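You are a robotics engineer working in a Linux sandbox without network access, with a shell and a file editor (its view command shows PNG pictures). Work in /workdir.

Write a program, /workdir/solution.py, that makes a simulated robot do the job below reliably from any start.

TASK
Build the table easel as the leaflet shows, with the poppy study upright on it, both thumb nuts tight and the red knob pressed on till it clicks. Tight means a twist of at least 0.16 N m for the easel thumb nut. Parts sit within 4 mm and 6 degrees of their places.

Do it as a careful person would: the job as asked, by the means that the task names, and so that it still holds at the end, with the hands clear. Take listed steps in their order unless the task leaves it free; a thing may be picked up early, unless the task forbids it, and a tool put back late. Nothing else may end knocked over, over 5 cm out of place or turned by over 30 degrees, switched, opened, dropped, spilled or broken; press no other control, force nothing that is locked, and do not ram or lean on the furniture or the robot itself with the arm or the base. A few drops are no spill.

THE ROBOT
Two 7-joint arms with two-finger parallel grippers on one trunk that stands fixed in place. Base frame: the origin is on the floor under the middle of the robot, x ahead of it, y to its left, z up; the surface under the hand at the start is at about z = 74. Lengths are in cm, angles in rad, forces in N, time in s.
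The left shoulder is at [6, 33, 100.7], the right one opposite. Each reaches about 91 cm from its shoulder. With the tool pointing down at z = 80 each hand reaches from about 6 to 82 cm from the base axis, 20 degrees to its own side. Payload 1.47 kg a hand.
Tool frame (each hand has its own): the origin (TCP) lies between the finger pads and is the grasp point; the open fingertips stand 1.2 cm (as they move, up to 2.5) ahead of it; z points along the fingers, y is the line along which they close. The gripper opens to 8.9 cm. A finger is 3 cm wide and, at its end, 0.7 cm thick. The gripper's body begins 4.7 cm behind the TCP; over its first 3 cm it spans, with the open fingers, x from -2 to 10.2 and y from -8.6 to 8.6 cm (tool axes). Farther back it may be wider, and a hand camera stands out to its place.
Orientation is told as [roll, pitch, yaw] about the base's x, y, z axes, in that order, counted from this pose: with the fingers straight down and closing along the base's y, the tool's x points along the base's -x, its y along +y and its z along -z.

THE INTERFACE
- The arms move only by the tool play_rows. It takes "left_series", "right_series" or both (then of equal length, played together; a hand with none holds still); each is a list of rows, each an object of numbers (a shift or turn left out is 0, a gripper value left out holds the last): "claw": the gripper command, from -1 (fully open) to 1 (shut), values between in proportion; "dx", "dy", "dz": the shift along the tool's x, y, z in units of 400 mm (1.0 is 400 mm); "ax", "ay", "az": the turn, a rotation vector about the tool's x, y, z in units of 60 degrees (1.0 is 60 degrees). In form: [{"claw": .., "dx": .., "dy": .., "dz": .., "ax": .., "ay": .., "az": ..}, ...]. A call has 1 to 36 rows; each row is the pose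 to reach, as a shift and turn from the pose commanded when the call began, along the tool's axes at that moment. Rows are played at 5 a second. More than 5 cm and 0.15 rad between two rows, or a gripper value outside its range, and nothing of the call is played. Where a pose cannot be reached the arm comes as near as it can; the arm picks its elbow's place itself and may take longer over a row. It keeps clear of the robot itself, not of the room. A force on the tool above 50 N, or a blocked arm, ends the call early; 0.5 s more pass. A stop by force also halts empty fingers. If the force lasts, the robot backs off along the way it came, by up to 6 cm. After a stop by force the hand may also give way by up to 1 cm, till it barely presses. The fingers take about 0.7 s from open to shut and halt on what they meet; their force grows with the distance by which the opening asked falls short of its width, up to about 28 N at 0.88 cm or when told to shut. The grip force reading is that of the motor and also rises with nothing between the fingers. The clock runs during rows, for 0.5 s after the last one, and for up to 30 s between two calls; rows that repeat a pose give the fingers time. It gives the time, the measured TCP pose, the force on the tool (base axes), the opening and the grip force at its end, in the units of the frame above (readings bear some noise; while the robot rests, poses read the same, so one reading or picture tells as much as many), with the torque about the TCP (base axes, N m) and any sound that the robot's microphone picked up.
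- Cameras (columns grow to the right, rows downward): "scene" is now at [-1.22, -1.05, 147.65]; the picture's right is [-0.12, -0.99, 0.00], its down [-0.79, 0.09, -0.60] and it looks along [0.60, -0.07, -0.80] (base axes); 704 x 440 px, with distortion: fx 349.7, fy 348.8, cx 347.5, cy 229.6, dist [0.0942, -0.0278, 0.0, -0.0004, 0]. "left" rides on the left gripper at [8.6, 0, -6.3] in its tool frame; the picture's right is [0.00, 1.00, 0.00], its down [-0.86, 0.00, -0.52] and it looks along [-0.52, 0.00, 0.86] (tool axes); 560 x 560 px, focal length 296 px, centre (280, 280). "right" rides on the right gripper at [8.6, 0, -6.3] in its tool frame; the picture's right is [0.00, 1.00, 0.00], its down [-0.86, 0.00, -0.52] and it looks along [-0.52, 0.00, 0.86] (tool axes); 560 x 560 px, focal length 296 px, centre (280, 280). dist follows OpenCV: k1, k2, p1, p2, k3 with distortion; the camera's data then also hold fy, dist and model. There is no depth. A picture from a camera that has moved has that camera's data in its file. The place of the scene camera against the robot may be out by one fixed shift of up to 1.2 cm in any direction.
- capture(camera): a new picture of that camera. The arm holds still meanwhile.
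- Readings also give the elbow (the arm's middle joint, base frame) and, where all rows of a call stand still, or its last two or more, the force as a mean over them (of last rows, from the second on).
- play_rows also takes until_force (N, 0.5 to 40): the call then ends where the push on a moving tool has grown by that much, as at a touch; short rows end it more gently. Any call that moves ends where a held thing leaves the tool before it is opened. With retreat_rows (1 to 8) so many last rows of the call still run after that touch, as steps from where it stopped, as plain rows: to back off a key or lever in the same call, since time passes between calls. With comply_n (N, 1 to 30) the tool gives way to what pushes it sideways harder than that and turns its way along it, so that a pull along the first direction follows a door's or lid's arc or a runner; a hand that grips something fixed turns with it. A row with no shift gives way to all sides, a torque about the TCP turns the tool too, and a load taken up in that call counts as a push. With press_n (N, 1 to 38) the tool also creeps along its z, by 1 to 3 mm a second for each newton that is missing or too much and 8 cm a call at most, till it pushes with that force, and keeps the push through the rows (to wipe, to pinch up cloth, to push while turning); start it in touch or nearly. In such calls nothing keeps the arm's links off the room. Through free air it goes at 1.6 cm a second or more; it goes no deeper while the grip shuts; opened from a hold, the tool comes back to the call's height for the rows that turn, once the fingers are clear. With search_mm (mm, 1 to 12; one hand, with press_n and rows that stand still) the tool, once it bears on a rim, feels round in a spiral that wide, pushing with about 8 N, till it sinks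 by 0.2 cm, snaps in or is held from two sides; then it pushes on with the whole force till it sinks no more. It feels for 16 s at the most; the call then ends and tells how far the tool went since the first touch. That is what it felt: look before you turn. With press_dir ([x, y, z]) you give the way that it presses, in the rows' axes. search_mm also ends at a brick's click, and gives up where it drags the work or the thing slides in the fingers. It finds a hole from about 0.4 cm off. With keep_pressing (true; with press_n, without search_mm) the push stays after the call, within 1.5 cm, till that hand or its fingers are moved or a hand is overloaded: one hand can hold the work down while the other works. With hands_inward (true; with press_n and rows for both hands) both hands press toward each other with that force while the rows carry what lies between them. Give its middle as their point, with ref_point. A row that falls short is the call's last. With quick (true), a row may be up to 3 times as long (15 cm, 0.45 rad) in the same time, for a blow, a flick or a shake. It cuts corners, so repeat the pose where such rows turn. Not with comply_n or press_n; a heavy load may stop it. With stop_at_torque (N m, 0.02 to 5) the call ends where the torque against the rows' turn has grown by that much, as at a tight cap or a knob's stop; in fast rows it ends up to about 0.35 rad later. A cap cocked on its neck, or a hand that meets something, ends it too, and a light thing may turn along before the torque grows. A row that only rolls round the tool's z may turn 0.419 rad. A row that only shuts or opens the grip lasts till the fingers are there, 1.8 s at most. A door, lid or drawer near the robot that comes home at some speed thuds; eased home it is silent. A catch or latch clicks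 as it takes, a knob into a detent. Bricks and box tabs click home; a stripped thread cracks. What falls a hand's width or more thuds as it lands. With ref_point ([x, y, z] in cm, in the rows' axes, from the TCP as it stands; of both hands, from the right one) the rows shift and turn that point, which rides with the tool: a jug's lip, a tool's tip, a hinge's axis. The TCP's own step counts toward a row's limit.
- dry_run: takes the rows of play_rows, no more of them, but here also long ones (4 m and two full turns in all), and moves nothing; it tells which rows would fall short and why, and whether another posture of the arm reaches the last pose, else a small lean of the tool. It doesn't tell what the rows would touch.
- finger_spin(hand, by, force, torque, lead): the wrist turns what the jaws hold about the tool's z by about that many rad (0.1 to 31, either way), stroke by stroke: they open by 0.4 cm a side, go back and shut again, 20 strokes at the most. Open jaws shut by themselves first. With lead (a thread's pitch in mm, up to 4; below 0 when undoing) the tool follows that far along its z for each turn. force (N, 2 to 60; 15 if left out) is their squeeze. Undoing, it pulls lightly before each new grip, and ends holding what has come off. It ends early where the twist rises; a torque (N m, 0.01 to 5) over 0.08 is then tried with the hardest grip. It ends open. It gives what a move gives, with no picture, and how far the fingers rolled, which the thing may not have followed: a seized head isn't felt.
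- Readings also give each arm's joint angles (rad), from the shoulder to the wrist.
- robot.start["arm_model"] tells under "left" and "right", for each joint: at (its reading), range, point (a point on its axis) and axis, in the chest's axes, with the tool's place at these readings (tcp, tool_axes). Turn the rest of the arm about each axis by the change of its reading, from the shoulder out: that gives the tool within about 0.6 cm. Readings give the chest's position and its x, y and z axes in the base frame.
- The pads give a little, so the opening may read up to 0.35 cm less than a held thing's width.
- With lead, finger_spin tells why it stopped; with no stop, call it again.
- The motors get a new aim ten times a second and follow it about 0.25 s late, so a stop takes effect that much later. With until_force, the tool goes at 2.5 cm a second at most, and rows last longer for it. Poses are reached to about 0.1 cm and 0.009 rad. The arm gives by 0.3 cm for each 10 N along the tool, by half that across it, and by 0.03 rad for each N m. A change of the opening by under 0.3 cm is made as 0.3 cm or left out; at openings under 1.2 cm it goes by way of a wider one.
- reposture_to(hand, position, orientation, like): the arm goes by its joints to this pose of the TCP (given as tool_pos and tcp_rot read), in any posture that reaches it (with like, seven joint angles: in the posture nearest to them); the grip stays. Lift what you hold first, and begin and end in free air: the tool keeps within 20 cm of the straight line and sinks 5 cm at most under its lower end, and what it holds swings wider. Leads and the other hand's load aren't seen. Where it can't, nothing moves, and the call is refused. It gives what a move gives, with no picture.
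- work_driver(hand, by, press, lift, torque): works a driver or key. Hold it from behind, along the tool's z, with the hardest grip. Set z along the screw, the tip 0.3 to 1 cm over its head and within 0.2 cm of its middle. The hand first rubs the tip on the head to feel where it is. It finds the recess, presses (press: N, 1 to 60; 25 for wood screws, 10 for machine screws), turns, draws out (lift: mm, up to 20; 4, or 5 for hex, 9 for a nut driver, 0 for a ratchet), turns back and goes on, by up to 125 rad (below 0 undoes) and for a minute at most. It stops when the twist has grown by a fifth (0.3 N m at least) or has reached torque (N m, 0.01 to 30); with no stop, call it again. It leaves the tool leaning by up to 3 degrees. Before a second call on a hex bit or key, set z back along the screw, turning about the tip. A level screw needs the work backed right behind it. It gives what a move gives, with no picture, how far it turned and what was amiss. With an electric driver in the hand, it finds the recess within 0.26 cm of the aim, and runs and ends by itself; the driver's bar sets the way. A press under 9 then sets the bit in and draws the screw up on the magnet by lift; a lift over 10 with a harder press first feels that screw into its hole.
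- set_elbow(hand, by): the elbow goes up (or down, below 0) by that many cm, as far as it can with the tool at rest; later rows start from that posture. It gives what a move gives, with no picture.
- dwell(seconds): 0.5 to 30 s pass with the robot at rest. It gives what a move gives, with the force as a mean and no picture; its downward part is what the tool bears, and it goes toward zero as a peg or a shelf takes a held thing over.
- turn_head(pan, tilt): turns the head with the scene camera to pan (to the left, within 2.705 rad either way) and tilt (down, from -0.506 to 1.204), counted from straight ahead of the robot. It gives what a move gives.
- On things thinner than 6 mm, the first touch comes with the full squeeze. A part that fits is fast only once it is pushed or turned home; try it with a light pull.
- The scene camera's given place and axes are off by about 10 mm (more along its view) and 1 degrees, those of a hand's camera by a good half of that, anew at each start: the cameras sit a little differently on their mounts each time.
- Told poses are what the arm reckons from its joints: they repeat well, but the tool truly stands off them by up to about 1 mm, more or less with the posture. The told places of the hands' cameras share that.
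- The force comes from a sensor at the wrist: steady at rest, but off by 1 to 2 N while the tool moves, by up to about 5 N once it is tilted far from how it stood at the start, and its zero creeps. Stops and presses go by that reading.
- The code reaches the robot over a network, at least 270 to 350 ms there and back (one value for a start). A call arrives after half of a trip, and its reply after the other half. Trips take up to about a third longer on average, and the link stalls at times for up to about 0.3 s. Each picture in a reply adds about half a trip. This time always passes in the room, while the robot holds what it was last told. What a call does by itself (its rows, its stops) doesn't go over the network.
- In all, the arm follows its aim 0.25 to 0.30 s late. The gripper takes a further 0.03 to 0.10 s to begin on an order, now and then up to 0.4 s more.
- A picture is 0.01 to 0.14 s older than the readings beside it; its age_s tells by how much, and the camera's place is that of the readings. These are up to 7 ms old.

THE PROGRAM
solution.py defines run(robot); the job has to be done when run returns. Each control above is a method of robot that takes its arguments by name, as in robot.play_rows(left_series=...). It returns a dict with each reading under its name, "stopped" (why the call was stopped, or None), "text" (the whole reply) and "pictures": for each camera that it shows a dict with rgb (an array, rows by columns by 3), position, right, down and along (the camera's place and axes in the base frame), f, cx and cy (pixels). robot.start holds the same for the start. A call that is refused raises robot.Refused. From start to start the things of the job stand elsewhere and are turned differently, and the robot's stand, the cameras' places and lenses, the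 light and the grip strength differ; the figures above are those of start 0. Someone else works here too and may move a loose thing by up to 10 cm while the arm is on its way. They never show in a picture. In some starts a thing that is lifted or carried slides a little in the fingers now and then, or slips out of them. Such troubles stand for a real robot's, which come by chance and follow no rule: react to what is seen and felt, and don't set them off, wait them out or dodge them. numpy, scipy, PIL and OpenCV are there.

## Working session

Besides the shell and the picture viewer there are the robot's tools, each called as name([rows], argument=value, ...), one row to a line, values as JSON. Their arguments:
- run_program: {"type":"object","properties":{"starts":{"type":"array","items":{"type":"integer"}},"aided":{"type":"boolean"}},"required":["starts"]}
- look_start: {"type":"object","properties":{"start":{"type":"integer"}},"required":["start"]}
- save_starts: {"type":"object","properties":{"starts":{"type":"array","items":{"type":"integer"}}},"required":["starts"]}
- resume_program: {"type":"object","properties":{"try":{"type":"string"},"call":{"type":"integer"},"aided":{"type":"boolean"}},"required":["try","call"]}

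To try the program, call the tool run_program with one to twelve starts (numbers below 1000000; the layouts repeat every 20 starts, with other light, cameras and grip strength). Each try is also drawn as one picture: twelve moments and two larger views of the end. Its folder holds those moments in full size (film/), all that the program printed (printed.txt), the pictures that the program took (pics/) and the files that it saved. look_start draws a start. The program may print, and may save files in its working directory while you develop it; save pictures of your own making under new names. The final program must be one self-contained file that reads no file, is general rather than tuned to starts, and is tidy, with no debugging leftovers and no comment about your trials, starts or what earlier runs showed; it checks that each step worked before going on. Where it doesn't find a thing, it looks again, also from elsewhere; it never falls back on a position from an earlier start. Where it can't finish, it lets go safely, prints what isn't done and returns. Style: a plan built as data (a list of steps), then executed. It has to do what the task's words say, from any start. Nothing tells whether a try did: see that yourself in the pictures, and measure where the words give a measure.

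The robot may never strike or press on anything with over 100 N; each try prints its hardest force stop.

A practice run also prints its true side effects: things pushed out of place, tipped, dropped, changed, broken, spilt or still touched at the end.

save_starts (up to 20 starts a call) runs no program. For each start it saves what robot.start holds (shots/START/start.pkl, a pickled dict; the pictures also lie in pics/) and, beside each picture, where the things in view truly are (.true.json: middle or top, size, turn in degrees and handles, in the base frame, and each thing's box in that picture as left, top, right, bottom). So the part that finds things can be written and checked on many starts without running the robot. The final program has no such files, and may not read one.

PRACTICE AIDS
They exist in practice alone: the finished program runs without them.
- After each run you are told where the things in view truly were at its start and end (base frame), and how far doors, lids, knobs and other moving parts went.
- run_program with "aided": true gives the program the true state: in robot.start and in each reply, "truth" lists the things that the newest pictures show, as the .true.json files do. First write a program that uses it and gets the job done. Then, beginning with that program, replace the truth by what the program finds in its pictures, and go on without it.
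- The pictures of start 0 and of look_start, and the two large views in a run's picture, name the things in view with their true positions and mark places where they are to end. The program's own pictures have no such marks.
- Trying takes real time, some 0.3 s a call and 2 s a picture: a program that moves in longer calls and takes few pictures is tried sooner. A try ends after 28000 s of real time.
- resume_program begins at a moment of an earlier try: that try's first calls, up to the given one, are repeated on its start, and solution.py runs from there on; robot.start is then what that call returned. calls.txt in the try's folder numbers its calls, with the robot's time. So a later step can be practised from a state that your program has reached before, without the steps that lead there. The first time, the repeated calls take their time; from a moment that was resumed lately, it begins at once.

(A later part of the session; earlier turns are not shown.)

```bash
cd /workdir; python3 - <<'E'
s=open('fake.py').read()
s=s.replace("def examine(s,*a): return True","def examine(s,*a): return 1,True")
s=s.replace("s.line_up(step,step.gates[-1],stance); s.robot.t+=150","s.line_up(step,step.gates[-1],stance); s.robot.t+=150; return True")
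open('fake.py','w').write(s)
E
(./fk.sh $(ls v/scene*.pkl | tr -dc '0-9\n') > v/fk.out 2>&1 &) ; sed -n 290,358p src/j_build.py; cat src/a_math.py src/b_shapes.py src/c_hand.py
```

```text
            wrist = moved(s.T, -22 * Z) - seat[:3, 3]
            s.cost += 0.15 * max(-wrist[1] * np.sign(s.arm.linkage.shoulder[1]), 0)
        return sorted(found, key=lambda stance: stance.cost)

    def easiest(self, step, base, things):
        """How awkward a step is, and the way of doing it that is least so. What comes from a
        holder has to go in as it is taken."""
        kind, options = KINDS[step.kind], []
        wishes = self.wishes(kind, SPARE)
        if self.scene.slots(kind):
            wishes = {(s.arm, s.grip) for thing in self.scene.loose() if thing.kind is kind
                      for s in self.picks(thing, wishes)} or wishes
        for way in filter(None, (step, step.otherwise)):
            found = self.seatings(way, wishes, base, things)
            options.append((found[0].cost + (way is not step) if found else HOPELESS, way))
        return min(options, key=lambda option: option[0])

    def fetch(self, step):
        """Gets the step's part into a hand so that it can be put in place; gives that stance."""
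        scene, kind = self.scene, KINDS[step.kind]
        fitting = self.wishes(kind, SPARE)

        def seatings(wishes, without):
            return self.seatings(step, wishes, scene.base.T, scene.boxes(without))

        for _ in range(12):
            arm = next((arm for arm in self.arms if arm.load), None)
            if arm and arm.load.kind is not kind:
                self.empty_hand(arm)
                continue
            if arm and arm.grip.cost < SPARE:
                held = self.held(arm)
                as_meant = (gap(held.T, arm.grip.T) < np.array([0.45, 0.1])).all()
                for grip in [held] + [arm.grip] * bool(as_meant):
                    for stance in seatings([(arm, grip)], [arm.load]):
                        return stance
            things = [arm.load] if arm else [t for t in scene.loose() if t.kind is kind]
            ranks = [(t.misses["hemmed in"], t.level) for t in things]    # a tumbled one goes first
            things = [t for t, rank in zip(things, ranks) if rank == min(ranks)]
            finals = {(s.arm, s.grip): s.cost for s in seatings(fitting, things[:1])[::-1]}
            if not finals:
                blocked = seatings(fitting, scene.movable() + things)
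                if not blocked:
                    self.site = None
                    raise Trouble("no hand reaches the place")
                if arm:
                    self.empty_hand(arm)
                self.clear(blocked[0].sweep().grown(1.2))
            elif arm:
                LOG("regrip", kind.name)
                self.regrip(arm, finals)
            else:
                options = [(s.cost + finals[s.arm, s.grip], thing, s)
                           for thing in things for s in self.picks(thing, finals)]
                if options:
                    self.take(*min(options, key=lambda option: option[0])[1:])
                else:
                    LOG("relay", kind.name)
                    self.take_up(things[0], finals)
        raise Trouble(f"no {kind.name} could be taken up in a way that serves")

    # ---- lining it up by sight

    def gate_pose(self, step, gate):
        """The pose in which the part just meets a gate: square to the base, or to two posts."""
        hosts = [self.built[name].T for _, name, _ in gate]
        own = np.array([point for point, _, _ in gate], float)
        theirs = np.array([moved(T, point) for T, (_, _, point) in zip(hosts, gate)])
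        axes = (self.scene.base.T @ step.seat)[:3, :3]
"""Builds the table easel from its loose parts, in the order of the leaflet.

The hand cameras are calibrated on the easel base. Every part is found by its
colour and outline and then located by fitting its edges. A part is gripped in a way that suits
both its pick-up and its place, lined up with its place by sight, and pushed home by feel.
Lengths are in cm, angles in rad, poses are 4 x 4 matrices in the robot's base frame.
"""
import collections
import contextlib
import functools
import itertools
from dataclasses import dataclass, field

import cv2
import numpy as np
from scipy import ndimage
from scipy.sparse.csgraph import dijkstra
from scipy.spatial.transform import Rotation

# ---------------------------------------------------------------------------- poses and boxes

X, Y, Z = np.eye(3)
SAME = np.eye(4)
PI = np.pi
TABLE = 74.0


def unit(v):
    v = np.asarray(v, float)
    return v / np.maximum(np.linalg.norm(v, axis=-1, keepdims=True), 1e-12)


def pose(position=(0, 0, 0), axes=None):
    T = np.eye(4)
    T[:3, 3] = position
    if axes is not None:
        T[:3, :3] = axes
    return T


def shift(x=0.0, y=0.0, z=0.0):
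    return pose((x, y, z))


def turn(axis, angle):
    return pose(axes=cv2.Rodrigues(np.asarray(axis, float) * angle)[0])


def flat(x, y, yaw):
    """A pose on the table, or an array of them."""
    T = np.tile(SAME, np.shape(x) + (1, 1))
    T[..., :3, :3] = Rotation.from_rotvec(np.multiply.outer(yaw, Z)).as_matrix()
    T[..., 0, 3], T[..., 1, 3], T[..., 2, 3] = x, y, TABLE
    return T


def inv(T):
    return pose(-T[:3, :3].T @ T[:3, 3], T[:3, :3].T)


def moved(T, points):
    return np.asarray(points, float) @ T[:3, :3].T + T[:3, 3]


def from_twist(v):
    """The pose for a shift (first three numbers) and a rotation vector (last three)."""
    return pose(v[:3], cv2.Rodrigues(np.array(v[3:], float))[0])


def to_twist(T):
    return np.r_[T[:3, 3], Rotation.from_matrix(T[:3, :3]).as_rotvec()]


def gap(A, B):
    """Distance and angle between two poses."""
    v = to_twist(inv(A) @ B)
    return np.linalg.norm(v[:3]), np.linalg.norm(v[3:])


def between(A, B, shares):
    v = to_twist(inv(A) @ B)
    return [A @ from_twist(v * s) for s in shares]


def yaw_of(T):
    return np.arctan2(T[1, 0], T[0, 0])


def along(T, way, shares):
    """The pose, or each of the poses, shifted by each share of a vector."""
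    poses = np.repeat(np.asarray(T)[..., None, :, :], len(shares), -3)
    poses[..., :3, 3] += np.outer(shares, way)
    return poses


def aligned(T, other, axis):
    """The axes of T, turned just enough to share one of their own directions with the other pose."""
    a, b = T[:3, :3] @ axis, other[:3, :3] @ axis
    return turn(unit(np.cross(a, b)), np.arccos(np.clip(a @ b, -1, 1)))[:3, :3] @ T[:3, :3]


def wrapped(angle):
    return (angle + PI) % (2 * PI) - PI


class Boxes:
    """A set of oriented boxes: middles, axes (as columns) and half sizes."""

    def __init__(self, middle=(), axes=(), half=()):
        self.middle = np.reshape(np.asarray(middle, float), (-1, 3))
        self.axes = np.reshape(np.asarray(axes, float), (-1, 3, 3))
        self.half = np.reshape(np.asarray(half, float), (-1, 3))

    @staticmethod
    def of(*corner_pairs):
        lo, hi = np.array(corner_pairs, float).transpose(1, 0, 2)
        return Boxes((lo + hi) / 2, [np.eye(3)] * len(lo), abs(hi - lo) / 2)

    @staticmethod
    def join(sets):
        sets = [Boxes()] + list(sets)
        return Boxes(*(np.concatenate([getattr(s, k) for s in sets])
                       for k in ("middle", "axes", "half")))

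    def __len__(self):
        return len(self.middle)

    def __add__(self, other):
        return Boxes.join([self, other])

    def __getitem__(self, index):
        return Boxes(self.middle[index], self.axes[index], self.half[index])

    def at(self, T):
        """The boxes carried to one pose, or to each of several poses in turn."""
        T = np.reshape(T, (-1, 1, 4, 4))
        middle = (T[..., :3, :3] @ self.middle[..., None])[..., 0] + T[..., :3, 3]
        return Boxes(middle, T[..., :3, :3] @ self.axes, np.tile(self.half, (len(T), 1)))

    def grown(self, by):
        return Boxes(self.middle, self.axes, np.maximum(self.half + by, 0.01))

    def extent(self):
        return (abs(self.axes) @ self.half[..., None])[..., 0]

    def corners(self):
        signs = np.array(list(itertools.product((-1, 1), repeat=3)))
        return self.middle[:, None] + (self.half[:, None] * signs) @ self.axes.transpose(0, 2, 1)

    def hide(self, points, eye):
        """Which of the points have a box between them and the eye."""
        if not len(self) or not len(points):
            return np.zeros(len(points), bool)
        start = ((eye - self.middle)[:, None] @ self.axes)
        way = (points - eye) @ self.axes
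        way = np.where(abs(way) < 1e-9, 1e-9, way)
        a, b = (-self.half[:, None] - start) / way, (self.half[:, None] - start) / way
        enter, leave = np.minimum(a, b).max(2), np.maximum(a, b).min(2)
        return ((enter < leave) & (enter < 1) & (leave > 0)).any(0)

    def touch(self, others, within=0.0):
        return bool((self.clearance(others, within + 0.1) < within).any())

    def gaps(self, poses, others, enough=3.0):
        """The least gap to the others, with the boxes carried to each of the poses."""
        return self.at(poses).clearance(others, enough).reshape(-1, len(self)).min(1)

    def clearance(self, others, enough=3.0):
        """For each box its gap to the nearest of the others, by separating axes."""
        result = np.full(len(self), float(enough))
        if not len(self) or not len(others):
            return result
        near = np.ones((len(self), len(others)), bool)
        mine, theirs = self.extent() + enough, others.extent()
        for k in range(3):
            near &= (abs(self.middle[:, k, None] - others.middle[:, k])
                     < mine[:, k, None] + theirs[:, k])
        i, j = np.nonzero(near)
        C = self.axes[i].transpose(0, 2, 1) @ others.axes[j]
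        t = ((others.middle[j] - self.middle[i])[:, None] @ self.axes[i])[:, 0]
        a, b, A = self.half[i], others.half[j], abs(C)
        best = np.maximum((abs(t) - a - (A @ b[..., None])[..., 0]).max(1),
                          (abs(t[:, None] @ C)[:, 0] - b - (a[:, None] @ A)[:, 0]).max(1))
        for m, n in itertools.product(range(3), repeat=2):
            m1, m2, n1, n2 = (m + 1) % 3, (m + 2) % 3, (n + 1) % 3, (n + 2) % 3
            apart = (abs(t[:, m2] * C[:, m1, n] - t[:, m1] * C[:, m2, n])
                     - a[:, m1] * A[:, m2, n] - a[:, m2] * A[:, m1, n]
                     - b[:, n1] * A[:, m, n2] - b[:, n2] * A[:, m, n1])
            length = np.sqrt(np.maximum(1 - C[:, m, n] ** 2, 0))
            best = np.maximum(best, np.where(length > 0.05, apart / (length + 1e-9), -np.inf))
        np.minimum.at(result, i, best)
        return result


# ---------------------------------------------------------------------------- shapes

def spread(n):
    """n numbers in 0..1 such that those under any limit lie evenly along the list."""
    return (np.arange(n) * 0.61803398875 + 0.3) % 1


class Shape:
    """What a thing looks like (edge points, round flanks) and the room that it takes (boxes)."""
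    SPACING = 0.12

    def __init__(self):
        self.edges = np.zeros((0, 14))    # point, tangent, the two faces' normals, rank, spacing
        self.flanks = []
        self.marks = []
        self.hull = Boxes()
        self.core = Boxes()

    @property
    def body(self):
        """The hull without pegs and studs."""
        volume = self.hull.half.prod(1)
        return self.hull[volume > 0.03 * volume.max()]

    def mark(self, look, normal, *points):
        """Points that have a telling look from the side of the normal."""
        self.marks.append((look, np.array(points, float), normal))
        return self

    def _add(self, points, tangents, normal_a, normal_b, spacing):
        n = len(points)
        columns = [np.broadcast_to(v, (n, 3)) for v in (points, tangents, normal_a, normal_b)]
        self.edges = np.vstack([self.edges, np.column_stack(columns + [spread(n), [spacing] * n])])
        return self

    def line(self, a, b, normal_a, normal_b):
        a, b = np.asarray(a, float), np.asarray(b, float)
        length = np.linalg.norm(b - a)
        inset = min(0.12, length / 3) / length
        shares = np.linspace(inset, 1 - inset, max(1, int(length / self.SPACING) - 1))
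        return self._add(a + shares[:, None] * (b - a), unit(b - a), normal_a, normal_b,
                         self.SPACING)

    def ring(self, middle, axis, radius, hole=False, faces=((1, 0), (0, 1))):
        """A round edge; faces gives its two faces' normals as (along the axis, outward)."""
        n = max(24, int(2 * PI * radius / self.SPACING))
        a = (np.arange(n)[:, None] + 0.5) * 2 * PI / n
        u = unit(np.cross(axis, X if abs(axis[0]) < 0.5 else Y))
        out = np.cos(a) * u + np.sin(a) * np.cross(axis, u)
        normals = [unit(s * axis + r * out) for s, r in (((1, 0), (1, 0)) if hole else faces)]
        return self._add(middle + radius * out, np.cross(axis, out), *normals, 2 * PI * radius / n)

    def window(self, x, y, z, half_x, half_y, side=1):
        """The rim of an oblong hole in a level face."""
        c = [(x + i * half_x, y + j * half_y, z) for i, j in ((-1, -1), (1, -1), (1, 1), (-1, 1))]
        for k in range(4):
            self.line(c[k - 1], c[k], side * Z, np.cross(Z, unit(np.subtract(c[k], c[k - 1]))))
        return self

    def prism(self, outline, axis, lo, hi, ends=(True, True)):
        """A counter-clockwise outline, drawn out along x (outline in y, z) or z (in x, y)."""
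        u, v, w = (Y, Z, X) if axis == "x" else (X, Y, Z)
        corners = np.array([a * u + b * v for a, b in outline])
        sides = np.roll(corners, -1, 0) - corners
        normals = unit(np.cross(sides, w))
        for k, corner in enumerate(corners):
            for level, face in itertools.compress(((lo, -w), (hi, w)), ends):
                self.line(corner + level * w, corner + sides[k] + level * w, normals[k], face)
            if np.cross(normals[k - 1], normals[k]) @ w > 0.55:
                self.line(corner + lo * w, corner + hi * w, normals[k - 1], normals[k])
        return self

    def solid(self, lo, hi):
        self.hull += Boxes.of((lo, hi))
        self.core += Boxes.of((lo, hi)).grown(-0.03)
        return self

    def slab(self, lo, hi, *holes):
        """A solid with oblong holes (x, y, half x, half y) through it, in their order along x."""
        ends = [lo[0], *(x + side * half for x, _, half, _ in holes for side in (-1, 1)), hi[0]]
        pieces = [((a, lo[1], lo[2]), (b, hi[1], hi[2])) for a, b in zip(ends[::2], ends[1::2])]
        for x, y, half_x, half_y in holes:
            self.window(x, y, lo[2], half_x, half_y, -1).window(x, y, hi[2], half_x, half_y)
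            pieces += [((x - half_x - 0.1, a, lo[2]), (x + half_x + 0.1, b, hi[2]))
                       for a, b in ((lo[1], y - half_y), (y + half_y, hi[1]))]
        self.hull += Boxes.of((lo, hi))
        self.core += Boxes.of(*pieces).grown(-0.03)
        return self

    def block(self, lo, hi):
        outline = [(lo[0], lo[1]), (hi[0], lo[1]), (hi[0], hi[1]), (lo[0], hi[1])]
        return self.prism(outline, "z", lo[2], hi[2]).solid(lo, hi)

    def rod(self, radius, lo, hi, axis=Z, ends=(True, True)):
        """A cylinder about an axis through the origin."""
        for level, side in itertools.compress(((lo, -axis), (hi, axis)), ends):
            self.ring(level * axis, side, radius)
        return self.cone((radius, lo), (radius, hi), axis)

    def cone(self, bottom, top, axis=Z):
        """A round flank between two pairs of radius and height."""
        (below, lo), (above, hi) = bottom, top
        self.flanks.append((lo * axis, hi * axis, below, above))
        upright, radius = SAME if axis[2] else turn(X, -PI / 2), (below + above) / 2
        for angle in np.arange(4) * PI / 4 if radius > 1.5 else (0, PI / 2):
            wide, narrow = radius * np.array((0.97, 0.4) if radius > 1.5 else (1.0, 0.65))
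            self.hull += Boxes.of(((-wide, -narrow, lo), (wide, narrow, hi))).at(
                upright @ turn(Z, angle))
        inner = 0.68 * min(below, above)
        self.core += Boxes.of(((-inner, -inner, lo + 0.03), (inner, inner, hi - 0.03))).at(upright)
        return self

    def outline(self, eye, spacing):
        """Points and tangents of the edges that face the eye, about spacing (rad) apart."""
        e = self.edges
        sight = eye - e[:, :3]
        distance = np.linalg.norm(sight, axis=1)
        facing = np.maximum((e[:, 6:9] * sight).sum(1), (e[:, 9:12] * sight).sum(1)) / distance
        across = np.linalg.norm(np.cross(e[:, 3:6], sight), axis=1) / distance
        keep = (facing > 0.03) & (e[:, 12] * spacing < e[:, 13] * across / distance)
        points, tangents = [e[keep, :3]], [e[keep, 3:6]]
        for a, b, near, other in self.flanks:
            length = np.linalg.norm(b - a)
            axis = (b - a) / length
            height = (eye - a) @ axis
            out = eye - a - height * axis
            far, radius = np.linalg.norm(out), near + (other - near) * height / length
            if far > 1.2 * abs(radius):
                n = max(1, int(length * far / np.linalg.norm(eye - (a + b) / 2) ** 2 / spacing))
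                for side in (-1, 1):
                    normal = (radius * out + side * np.sqrt(far ** 2 - radius ** 2)
                              * np.cross(axis, out)) / far ** 2
                    run = b - a + (other - near) * normal
                    points.append(a + near * normal + (np.arange(n)[:, None] + 0.5) / n * run)
                    tangents.append(np.tile(unit(run), (n, 1)))
        points, tangents = np.vstack(points), np.vstack(tangents)
        keep = ~self.core.hide(points, eye)
        return points[keep], tangents[keep]


# ---------------------------------------------------------------------------- the gripper

DOWN = np.diag([-1.0, 1.0, -1.0])
CAMERA = shift(8.62, 0, -6.28) @ turn(Y, -0.5439) @ turn(Z, PI / 2)
WIDE_OPEN = 8.9
TIP_CORNER = 1.35
DRIFT = (0.08, 0.003)    # how far a tool truly stands off its told pose, in cm and rad


def finger_reach(opening):
    """How far the fingertips stand ahead of the TCP; they swing on 5.5 cm links."""
    return np.sqrt(5.5 ** 2 - (opening / 2 - 0.904) ** 2) - 2.954


def hand_boxes(opening):
    """The gripper in its tool frame: fingertips, pads, knuckles, body, and last the camera."""
    tip, pad = finger_reach(opening), opening / 2
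    fingers = [((-wide, side * pad, tip - root), (wide, side * (pad + thick), tip - end))
               for wide, thick, root, end in ((TIP_CORNER, 0.65, 0.3, 0), (1.6, 0.65, 1.3, 0.3),
                                              (1.6, 1.25, 3.7, 1.3), (1.3, 2.2, 5.0, 3.7))
               for side in (-1, 1)]
    links = 6 + 0.3 * opening
    return Boxes.of(*fingers, ((-1.3, -links, -9.5), (1.3, -pad, tip - 5)),
                    ((-1.3, pad, -9.5), (1.3, links, tip - 5)),
                    ((-2.1, -4, -7.7), (2.1, 4, -4.7)), ((-3.8, -5, -15), (3.8, 5, -7.7)),
                    ((-5.8, -3, -11.7), (-3.3, 3, -8)), ((-4.2, -4.2, -29), (4.2, 4.2, -15)),
                    ((3.5, -0.7, -12.5), (6.5, 0.7, -9.3)), ((6.5, -0.7, -10.5), (8.5, 0.7, -7.8)),
                    ((7.5, -1.5, -9.4), (11.0, 1.5, -5.8)))
```

```bash
cd /workdir; cat src/d_vision.py src/e_arm.py
```

```text
# ---------------------------------------------------------------------------- fitting edges

COLOURS = dict(    # lower and upper bounds on View.tint
    table=((-0.9, -0.06, -0.09), (0.5, 0.065, 0.11)),
    beech=((-0.45, 0.06, 0.05), (0.5, 0.3, 0.32)),
    walnut=((-2.0, 0.08, -0.15), (-0.28, 0.38, 0.22)),
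    brass=((-1.5, -0.15, 0.36), (1.0, 0.4, 3.0)),
    red=((-2.0, 0.45, -1.0), (1.0, 3.0, 0.03)),
    clay=((-3.0, 0.38, -0.05), (1.0, 1.2, 0.5)),
    green=((-3.0, -3.0, -0.3), (0.0, -0.16, 0.2)),
    white=((-1.5, -0.15, -1.0), (1.0, 0.1, -0.1)),
    paper=((-1.5, -0.3, -1.0), (1.5, 0.1, -0.055)),
    poppy=((-2.0, 0.3, -1.0), (1.0, 3.0, 1.0)),
    dark=((-5.0, -1.0, -1.0), (-0.55, 1.0, 1.0)))


class Guess:
    """A pose, with what is expected of it: a home pose and the covariance of a twist from there."""

    def __init__(self, T=SAME, cm=0.1, rad=0.01):
        self.T = self.nominal = T
        self.doubt(cm, rad)

    def doubt(self, cm, rad, loose=1):
        """Opens the pose to a new fit. In the directions marked loose it is expected where it
        last was, in the others where it nominally belongs."""
        self.home = self.nominal @ from_twist(to_twist(inv(self.nominal) @ self.T) * loose)
        self.cov = np.diag(np.r_[np.ones(3) * cm, np.ones(3) * rad] ** 2)

    def settle(self, loose):
        """Takes it as having moved for good in the directions marked loose."""
        self.nominal = self.nominal @ from_twist(to_twist(inv(self.nominal) @ self.T) * loose)


def resolve(chain):
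    """The product of a chain of poses and guesses, and the frame of each guess in it."""
    T, frames = np.eye(4), []
    for link in chain:
        T = T @ (link.T if isinstance(link, Guess) else link)
        if isinstance(link, Guess):
            frames.append((link, T))
    return T, frames


class View:
    """One picture. The chain to its camera is the tool's told pose, its drift from there, and the
    camera's mount."""
    MIX = np.float32([[0.33, 0.45, 0.22], [1.3, -1.3, 0.0], [0.45, 0.45, -0.9]])

    def __init__(self, picture, chain, robot):
        self.rgb = np.asarray(picture["rgb"])[..., :3]
        self.chain, self.robot = chain, robot
        _, self.drift, self.mount = chain
        self.f = float(picture["f"])
        self.centre = np.array([picture["cx"], picture["cy"]], float) - 0.5
        self.size = np.array(self.rgb.shape[1::-1])
        mixed = cv2.transform(self.rgb.astype(np.float32), self.MIX)
        smooth = cv2.GaussianBlur(mixed, (0, 0), 0.6)
        smooth[..., 1:] = cv2.GaussianBlur(mixed[..., 1:], (0, 0), 1.0)
        light = cv2.blur(smooth[..., 0], (21, 21))[..., None] + 40
        self.slopes = [cv2.Scharr(smooth, cv2.CV_32F, *d) / (32 * light) for d in ((1, 0), (0, 1))]

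    @property
    def T(self):
        return resolve(self.chain)[0]

    def project(self, points):
        local = moved(inv(self.T), points)
        depth = np.maximum(local[..., 2:], 1e-3)
        return self.f * local[..., :2] / depth + self.centre, depth[..., 0]

    def contains(self, pixels, border=4):
        return ((pixels > border) & (pixels < self.size - 1 - border)).all(-1)

    def clear_of(self, boxes):
        """A mask of the pixels that none of the boxes covers."""
        mask = np.ones(self.rgb.shape[:2], np.uint8)
        for corners in moved(inv(self.T), boxes.corners()):
            a, b = corners[corners[:, 2] > 1, None], corners[corners[:, 2] <= 1]
            if len(a):
                cuts = a + (b - a) * (1 - a[..., 2:]) / (b - a)[..., 2:]
                points = np.vstack([a[:, 0], cuts.reshape(-1, 3)])
                pixels = self.f * points[:, :2] / points[:, 2:] + self.centre
                cv2.fillConvexPoly(mask, cv2.convexHull(np.int32(pixels.round())), 0)
        return mask

    def tint(self):
        """Log brightness, red over green and green over blue, against the table nearby."""
        logs = np.log(cv2.GaussianBlur(self.rgb.astype(np.float32), (0, 0), 0.8) + 8)
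        tint = cv2.transform(logs, np.float32([[1 / 3] * 3, [1, -1, 0], [0, 1, -1]]))
        coarse = tint[4::8, 4::8]
        top = 1 - self.clear_of(Boxes.of(((40, -56, TABLE - 1), (86, 40, TABLE))))
        sample = coarse[(top * self.clear_of(self.robot))[4::8, 4::8] & (coarse[..., 2] > 0.12) > 0]
        sample = sample[::1 + len(sample) // 600] if len(sample) else coarse[::3, ::3].reshape(-1, 3)
        kin = np.exp(-(((sample[:, None] - sample) / (0.25, 0.02, 0.03)) ** 2).sum(2) / 2)
        table = sample[kin.sum(1).argmax()]
        for width in (12, 7, 4):
            like = np.exp(-(((coarse - table) / (0.25, 0.025, 0.05)) ** 2).sum(2) / 2)
            table = ((cv2.GaussianBlur(like[..., None] * coarse, (0, 0), width) + 0.01 * table)
                     / (cv2.GaussianBlur(like, (0, 0), width)[..., None] + 0.01))
        return tint - cv2.resize(np.float32(table), tuple(self.size))

    def shows(self, colour):
        return cv2.inRange(self.tint, *COLOURS[colour]) // 255

    def bears(self, mark, pixels):
        """How far a mark holds for the pixels: they show a colour, or the first lies in a hole."""
        if mark.startswith("no "):
            return 1 - self.bears(mark[3:], pixels)
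        columns, rows = np.int32(pixels.round()).T
        if mark == "hole":
            light = self.tint[rows, columns, 0]
            return float(light[0] < light[1:].min() - 0.3)
        return self.shows(mark)[rows, columns].mean()

    def strength(self, pixels, normals, reach):
        """How clear an edge lies at each step along the normals, from -reach to reach."""
        steps = np.arange(-reach, reach + 1, dtype=np.float32)
        grid = pixels[:, None] + steps[:, None] * normals[:, None]
        along = (normals[:, ::-1] * (1, -1))[:, None]
        grids = [np.float32(grid + k * along) for k in (-1.3, 0, 1.3)]
        gx, gy = (sum(cv2.remap(s, g, None, cv2.INTER_LINEAR) for g in grids) / 3
                  for s in self.slopes)
        nx, ny = np.float32(normals.T)[:, :, None, None]
        across = np.linalg.norm(gx * nx + gy * ny, axis=2)
        return np.maximum(across - 0.5 * np.linalg.norm(gx * ny - gy * nx, axis=2), 0)


class Sighting:
    """The edges of one shape that a view should show, and where the picture has them."""
    STEP = 4.0      # pixels between the points
    SWELL = 0.25    # pixels by which a shape may look larger or smaller than it is
    FAINT = 0.02

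    def __init__(self, view, shape, chain, blockers=None):
        self.view, self.shape, self.chain = view, shape, chain
        self.blockers = Boxes() if blockers is None else blockers
        self.select()

    def select(self):
        T, eye = resolve(self.chain)[0], self.view.T[:3, 3]
        points, tangents = self.shape.outline(moved(inv(T), eye), self.STEP / self.view.f)
        pixels, depth = self.view.project(moved(T, points))
        keep = np.flatnonzero(self.view.contains(pixels) & (depth > 2))
        keep = keep[~self.blockers.hide(moved(T, points[keep]), eye)]
        self.points, self.tangents = points[keep], tangents[keep]
        self.miss = np.full(len(keep), np.inf)
        self.trust = np.zeros(len(keep))

    def __len__(self):
        return len(self.points)

    def linearise(self, free):
        """Pixels, edge normals, and how the edges move along those with the free guesses."""
        T, own = resolve(self.chain)
        C, others = resolve(self.view.chain)
        world = moved(T, self.points)
        local = moved(inv(C), world)
        flat = local[:, :2] / local[:, 2:]
        t = self.tangents @ T[:3, :3].T @ C[:3, :3]
        normals = unit(t[:, :2] - flat * t[:, 2:])[:, ::-1] * (1, -1)
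        pull = np.column_stack([normals, -(normals * flat).sum(1)]) * self.view.f / local[:, 2:]
        pull = pull @ C[:3, :3].T
        J = np.zeros((len(world), 6 * len(free)))
        for frames, sign in ((own, 1), (others, -1)):
            for guess, F in frames:
                if guess in free:
                    k = 6 * free.index(guess)
                    J[:, k:k + 3] += sign * pull @ F[:3, :3]
                    J[:, k + 3:k + 6] += sign * np.cross(world - F[:3, 3], pull) @ F[:3, :3]
        return self.view.f * flat + self.view.centre, normals, J

    def match(self, reach):
        """Takes for each point the clearest edge nearby."""
        pixels, normals, _ = self.linearise([])
        g = self.view.strength(pixels, normals, int(np.ceil(reach)) + 1)
        left, mid, right = g[:, :-2], g[:, 1:-1], g[:, 2:]
        steps = np.arange(mid.shape[1]) - mid.shape[1] // 2
        peak = (mid >= left) & (mid > right)
        offset = steps + peak * 0.5 * (right - left) / np.maximum(2 * mid - left - right, 1e-9)
        clear = peak * mid ** 2 / (mid ** 2 + self.FAINT ** 2)
        rows, best = np.arange(len(g)), (clear / (1 + (offset / reach * 1.5) ** 2)).argmax(1)
        self.found = pixels + offset[rows, best, None] * normals
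        self.trust = clear[rows, best]
        self.miss = offset[rows, best]

    def support(self):
        """The number of points that lie on an edge of the picture."""
        return float((np.minimum(self.trust / 0.4, 1) * (abs(self.miss) < 1.2)).sum())


def support(sightings, fewest=0):
    """The share of the expected edge points, or of so many, that the pictures bear out."""
    return sum(s.support() for s in sightings) / max(sum(map(len, sightings)), fewest, 12)


def in_view(sightings):
    """Whether enough of a shape lies in view to judge by."""
    return sum(len(s) for s in sightings) >= 25


def marked(sightings):
    """The share of the shapes' marks that look as they should."""
    verdicts = [0.5]
    for s in sightings:
        T, eye = resolve(s.chain)[0], s.view.T[:3, 3]
        for mark, points, normal in s.shape.marks:
            points = moved(T, points)
            pixels, _ = s.view.project(points)
            if (s.view.contains(pixels) & ~s.blockers.hide(points, eye)
                    & (unit(eye - points) @ T[:3, :3] @ normal > 0.2)).all():
                verdicts.append(s.view.bears(mark, pixels))
    return np.mean(verdicts)


def search(sightings, guess, cov):
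    """Moves a guess to where the edges agree best, anywhere within the covariance."""
    root = np.linalg.cholesky(cov + 1e-12 * np.eye(6))
    tables, slopes = [], []
    parts = [(s, *s.linearise([guess])) for s in sightings if len(s)]
    if not parts:
        return False
    swing = np.percentile(np.linalg.norm(np.vstack([p[3] for p in parts]) @ root, axis=1), 90)
    if swing < 0.8:
        return False
    reach = int(min(3 * swing + 2, 70))
    every = max(1, sum(len(p[0]) for p in parts) // 220)
    for s, pixels, normals, J in parts:
        g = s.view.strength(pixels[::every], normals[::every], reach)
        tables.append(g ** 2 / (g ** 2 + (1.5 * s.FAINT) ** 2))
        slopes.append(J[::every] @ root)
    table, slope = np.vstack(tables), np.float32(np.vstack(slopes))
    table = np.pad(table - ndimage.uniform_filter1d(table, 9) * 0.5, ((0, 0), (1, 1)))
    first = (np.arange(len(table)) * table.shape[1])[:, None]
    random = np.random.default_rng(0)
    tried, blur = np.vstack([np.zeros(6), random.normal(size=(2500, 6)) * 1.2]), min(swing / 4, 4)
    for _ in range(6):
        soft = ndimage.gaussian_filter1d(table, max(blur, 0.6)).ravel()
        at = np.clip(slope @ np.float32(tried.T) + reach + 1.5, 0, table.shape[1] - 1)
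        score = soft[first + at.astype(np.int32)].mean(0)
        score = score / max(score.max(), 1e-6) - 0.008 * (tried ** 2).sum(1)
        best = tried[np.argsort(-score)[:40]]
        stiffness = slope.T @ slope / len(slope) / max(blur, 0.5) ** 2 + 4 * np.eye(6)
        jitter = random.normal(size=(1000, 6)) @ np.linalg.inv(np.linalg.cholesky(stiffness))
        tried, blur = np.vstack([best, np.repeat(best, 25, 0) + 0.6 * jitter]), blur * 0.6
    guess.T = guess.T @ from_twist(root @ best[0])
    return True


def fit(sightings, free, rough=(), reaches=(3.5, 2.5, 1.8)):
    """Adjusts the free guesses so that the edges meet. Each (guess, covariance) in rough is
    searched for first."""
    prior = np.zeros((6 * len(free),) * 2)
    for k, g in enumerate(free):
        prior[6 * k:6 * k + 6, 6 * k:6 * k + 6] = np.linalg.inv(g.cov + 1e-12 * np.eye(6))
    for guess, cov in rough:
        touched = [s for s in sightings if any(link is guess for link in s.chain + s.view.chain)]
        if search(touched, guess, cov):
            for s in touched:
                s.select()
    sightings = [s for s in sightings if len(s)]
    H = prior
    for reach in reaches:
        for s in sightings:
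            s.match(reach)
        for scale in (reach / 2, reach / 3, reach / 3):
            away = np.concatenate([to_twist(inv(g.home) @ g.T) for g in free])
            H, b = prior.copy(), -prior @ away
            for s in sightings:
                pixels, normals, J = s.linearise(free)
                s.miss = ((s.found - pixels) * normals).sum(1)
                weight = 1.5 * s.trust / (1 + (s.miss / scale) ** 2) ** 2
                outward = pixels - pixels.mean(0)
                swell = (outward * normals).sum(1) / (np.sqrt(outward.var(0).sum()) + 1)
                terms = np.column_stack([J, swell, s.miss])
                M = terms.T @ (weight[:, None] * terms)
                M -= np.outer(M[-2], M[-2]) / (M[-2, -2] + 1 / s.SWELL ** 2)
                H += M[:-2, :-2]
                b += M[:-2, -1]
            for g, step in zip(free, np.linalg.solve(H, b).reshape(-1, 6)):
                g.T = g.T @ from_twist(step)
    cov = np.linalg.inv(H)
    for k, g in enumerate(free):
        g.home, g.cov = g.T, cov[6 * k:6 * k + 6, 6 * k:6 * k + 6]


# ---------------------------------------------------------------------------- the arms

class Trouble(Exception):
    """A step did not go as planned."""


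class NoWay(Trouble):
    """No move could be planned."""


class Impasse(Exception):
    """A step went wrong in such a way that another attempt could do harm."""


class Linkage:
    """The kinematics of one arm, for many postures at once."""
    WRISTS = ((0.0, 1.3), (1.5, 1.0), (-1.5, 1.0), (0.0, -0.7))
    NATURAL = np.array([0.0, 0.0, 0.5, 0.0, 0.12, 0.0, 0.0])
    MARGIN = np.array([0.4, 0.4, 0.4, 0.7, 0.4, 0.4, 0.4])
    LEVER = 25.0

    def __init__(self, start, side):
        model = start["arm_model"][side]
        chest = pose(start["chest position"], Rotation.from_matrix(
            np.transpose(start["chest axes"])).as_matrix())
        self.zero = np.array(model["at"], float)
        self.points = moved(chest, model["point"])
        self.axes = unit(model["axis"]) @ chest[:3, :3].T
        self.tool = chest @ pose(model["tcp"], Rotation.from_matrix(
            np.transpose(model["tool_axes"])).as_matrix())
        self.shoulder = self.points[0]
        self.low, self.high = np.transpose(model["range"]) + [[0.1], [-0.1]]
        self.low[1], self.low[3], self.high[3] = -0.8, 0.45, 3.0
        self.screws = np.zeros((7, 4, 4))
        self.screws[:, :3, :3] = np.cross(np.eye(3), self.axes[:, None])
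        self.screws[:, :3, 3] = np.cross(self.points, self.axes)

    def forward(self, q):
        """Tool poses, and each joint's point and axis."""
        angle = (q - self.zero)[..., None, None]
        steps = (np.eye(4) + np.sin(angle) * self.screws
                 + (1 - np.cos(angle)) * (self.screws @ self.screws))
        for k in range(1, 7):
            steps[:, k] = steps[:, k - 1] @ steps[:, k]
        turned = steps[..., :3, :3]
        return (steps[:, 6] @ self.tool, (turned @ self.points[..., None])[..., 0]
                + steps[..., :3, 3], (turned @ self.axes[..., None])[..., 0])

    def strain(self, q):
        """How awkward the postures are, and the slope of that."""
        over = np.maximum(q - self.high + self.MARGIN, 0) + np.minimum(q - self.low - 0.4, 0)
        flat = np.maximum(0.45 - abs(q[:, 5]), 0)
        slope = 2 * self.NATURAL * q + 8 * over
        slope[:, 5] -= 8 * flat * np.sign(q[:, 5])
        return (self.NATURAL * q ** 2 + 4 * over ** 2).sum(1) + 4 * flat ** 2, slope

    def follow(self, q, goals, rounds=8, relax=0.0):
        """Postures near q that reach the goals, and whether they do."""
        for k in range(rounds + 1):
            T, points, axes = self.forward(q)
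            error = np.hstack([(goals[:, :3, 3] - T[:, :3, 3]) / self.LEVER, Rotation.from_matrix(
                goals[:, :3, :3] @ T[:, :3, :3].transpose(0, 2, 1)).as_rotvec()])
            if k == rounds:
                return q, np.linalg.norm(error, axis=1) < 0.004
            J = np.concatenate([np.cross(axes, T[:, None, :3, 3] - points) / self.LEVER, axes], 2)
            drift = -relax * self.strain(q)[1] * (k < rounds - 4)
            error -= (drift[:, None] @ J)[:, 0]
            step = drift + (J @ np.linalg.solve(J.transpose(0, 2, 1) @ J + 5e-4 * np.eye(6),
                                                error[..., None]))[..., 0]
            q = q + step / np.maximum(abs(step).max(1, keepdims=True) / 0.45, 1)
            if relax and k < rounds // 3:
                q[:, 6] = wrapped(q[:, 6])
                q[:, :6] = np.clip(q[:, :6], self.low[:6], self.high[:6])
            else:
                q = np.clip(q, self.low, self.high)

    def solve(self, goals):
        """Easy postures for the goals: the goals' indices and the postures."""
        wrist = goals[:, :3, 3] - 22 * goals[:, :3, 2] - self.shoulder
        index = np.repeat(np.flatnonzero(np.linalg.norm(wrist, axis=1) < 74), len(self.WRISTS))
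        q = np.tile([0, 0.1, 0, 1.5, 0, 0, 0], (len(index), 1))
        if not len(index):
            return index, q
        q[:, 0] = np.arctan2(wrist[index, 1], wrist[index, 0]) * np.sign(self.axes[0, 2])
        q[:, 4:6] = np.tile(self.WRISTS, (len(index) // len(self.WRISTS), 1))
        T, _, axes = self.forward(q)
        now, wanted = T[:, :3, 0], goals[index, :3, 0]
        q[:, 6] = np.arctan2((np.cross(now, wanted) * axes[:, 6]).sum(1), (now * wanted).sum(1))
        q, reached = self.follow(q, goals[index], 30, relax=0.15)
        return index[reached], q[reached]

    def gaps(self, q, obstacles, enough=3.0):
        """The least gap between the links and the obstacles in each posture."""
        return self.links(q).clearance(obstacles, enough).reshape(-1, 4).min(1)

    def links(self, q):
        """Four boxes for each posture: upper arm, two parts of the forearm, wrist."""
        T, p, axes = self.forward(q)
        back = T[:, :3, 2]
        elbow_end = p[:, 3] + 0.45 * (p[:, 4] - p[:, 3])
        a = np.stack([p[:, 1], p[:, 3], elbow_end, p[:, 5]], 1)
        b = np.stack([p[:, 3], elbow_end, p[:, 5], T[:, :3, 3] - 24.7 * back], 1)
        along = unit(b - a)
        across = unit(np.cross(axes[:, [3, 3, 3, 5]], along))
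        half = np.zeros(a.shape) + [[6.5, 8.5, 6.0], [6.0, 8.5, 5.0], [5.0, 5.5, 3.5], [4.6, 6.0, 4.2]]
        half[..., 2] += np.linalg.norm(b - a, axis=2) / 2
        return Boxes((a + b) / 2, np.stack([across, np.cross(along, across), along], 3), half)


class Arm:
    """One arm with its gripper and camera."""

    def __init__(self, robot, side):
        self.robot, self.side = robot, side
        self.linkage = Linkage(robot.start, side)
        self.load, self.grip = None, None
        self.engaged = False    # whether it has brought its load to the easel and must stay there
        self.clicked = False    # whether its load has been heard to click into place
        self.read(robot.start)
        self.aim = self.tool
        told = robot.start["pictures"][side]
        axes = Rotation.from_matrix(np.transpose([told[key] for key in ("right", "down", "along")]))
        self.mount = Guess(inv(self.tool) @ pose(told["position"], axes.as_matrix()),
                           cm=(0.45, 0.45, 0.9), rad=0.01)

    def read(self, reply):
        self.reply = reply
        value = {key.removeprefix(self.side + "_"): v for key, v in reply.items()}
        self.tool = pose(value["tool_pos"],
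                         Rotation.from_euler("xyz", value["tcp_rot"]).as_matrix() @ DOWN)
        self.chain = [self.tool]
        self.joints = np.array(value["joint angles"], float)
        self.opening = float(value["opening"])
        self.force = np.array(value["contact_force"], float)

    def command(self, name, **arguments):
        """Makes a call; tells whether it was taken. One that was broken off may have moved the arm."""
        try:
            self.read(getattr(self.robot, name)(**arguments))
        except self.robot.Refused as refusal:
            LOG("refused", name, refusal)
            if "may have moved" in str(refusal):
                self.read(self.robot.dwell(seconds=0.5))
                self.aim = self.tool
            return False
        LOG("  ", self.side, name, self.reply["stopped"], "force", self.force, "opening", self.opening)
        self.clicked |= any(word in str(self.reply.get("heard")) for word in ("click", "snap"))
        if self.load and "left the tool" in (self.reply["stopped"] or ""):
            self.aim = self.tool
            raise Trouble(f"the {self.load.kind.name} slipped out of the fingers")
        return True

    def play(self, poses, opening=None, **options):
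        """Plays the poses as rows; tells whether the last one was reached."""
        for first in range(0, len(poses), 36):
            rows = []
            for T in poses[first:first + 36]:
                twist = to_twist(inv(self.aim) @ T) / np.repeat([40, PI / 3], 3)
                rows.append(dict(zip(("dx", "dy", "dz", "ax", "ay", "az"), map(float, twist))))
                if opening is not None:
                    rows[-1]["claw"] = float(np.clip(1 - 2 * opening / WIDE_OPEN, -1, 1))
            if not self.command("play_rows", **{f"{self.side}_series": rows}, **options):
                raise Trouble(f"a move of the {self.side} arm was refused")
            distance, angle = gap(T, self.tool)
            self.aim = self.tool if self.reply["stopped"] or distance > 0.17 or angle > 0.015 else T
            if self.reply["stopped"] or distance > 0.6 or angle > 0.04:
                return False
        return True

    def path(self, *goals, step=3.5, start=None):
        poses = [self.aim if start is None else start]
        for goal in goals:
            distance, angle = gap(poses[-1], goal)
            n = int(max(distance / step, angle / 0.11)) + 1
            poses += between(poses[-1], goal, np.arange(1, n + 1) / n)
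        return poses[1:]

    def move(self, *goals, step=3.5, opening=None, **options):
        return self.play(self.path(*goals, step=step), opening, **options)

    def press(self, way, force, **options):
        """Lets the tool creep along a way till it presses with a force."""
        self.play([self.aim], press_n=force, press_dir=(way @ self.aim[:3, :3]).tolist(), **options)
        self.aim = self.tool

    def set_fingers(self, opening):
        if abs(opening - self.opening) > 0.25:
            self.play([self.aim], opening)

    def swing(self, q, goal=None):
        """Goes straight by the joints to a posture. The robot keeps to that way only where it is
        near a straight line, so a wide swing is made in two halves. So is a refused one, unless it
        is short enough to be played as rows."""
        tools = self.linkage.forward(np.linspace(self.joints, q, 9))[0]
        goal = tools[-1] if goal is None else goal
        angles = Rotation.from_matrix(goal[:3, :3] @ DOWN).as_euler("xyz")
        bulge = tools[:, :3, 3] - np.linspace(tools[0, :3, 3], tools[-1, :3, 3], 9)
        wide = np.linalg.norm(bulge, axis=1).max() > 9
        if not wide and self.command("reposture_to", hand=self.side, position=goal[:3, 3].tolist(),
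                                     orientation=angles.tolist(), like=q.tolist()):
            self.aim = goal
        elif wide or abs(q - self.joints).max() > 0.45:
            self.swing((self.joints + q) / 2)
            self.swing(q, goal)
        else:
            self.move(*tools[2:-1:2], goal)
        meant, taken = self.linkage.forward(np.array([q, self.joints]))[1]
        if (self.reply["stopped"] or gap(goal, self.tool)[0] > 1.0
                or np.linalg.norm(meant - taken, axis=1).max() > 8):
            self.aim = self.tool
            raise Trouble(f"the {self.side} arm was stopped or went astray")

    def holds(self):
        """Whether the fingers are still as far apart as their load is wide."""
        return self.opening > self.grip.width - 0.5

    def hand(self, opening=None):
        """The gripper and what it holds, in the tool frame."""
        boxes = hand_boxes(self.opening if opening is None else opening)
        if self.load:
            boxes += self.load.shape.hull.at(self.load.local)
        return boxes

    def boxes(self):
        return self.linkage.links(self.joints[None]) + self.hand().at(self.tool)

    def capture(self, other):
        """A picture. The other arm may stand in it."""
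        picture = self.robot.capture(camera=self.side)["pictures"][self.side]
        self.chain = [self.tool, Guess(SAME, *DRIFT)]
        robot = hand_boxes(self.opening)[:-3].grown(0.1).at(self.tool)
        robot += other.linkage.links(other.joints[None])
        robot += hand_boxes(other.opening).grown(0.15).at(other.tool)
        return View(picture, self.chain + [self.mount], robot)
```

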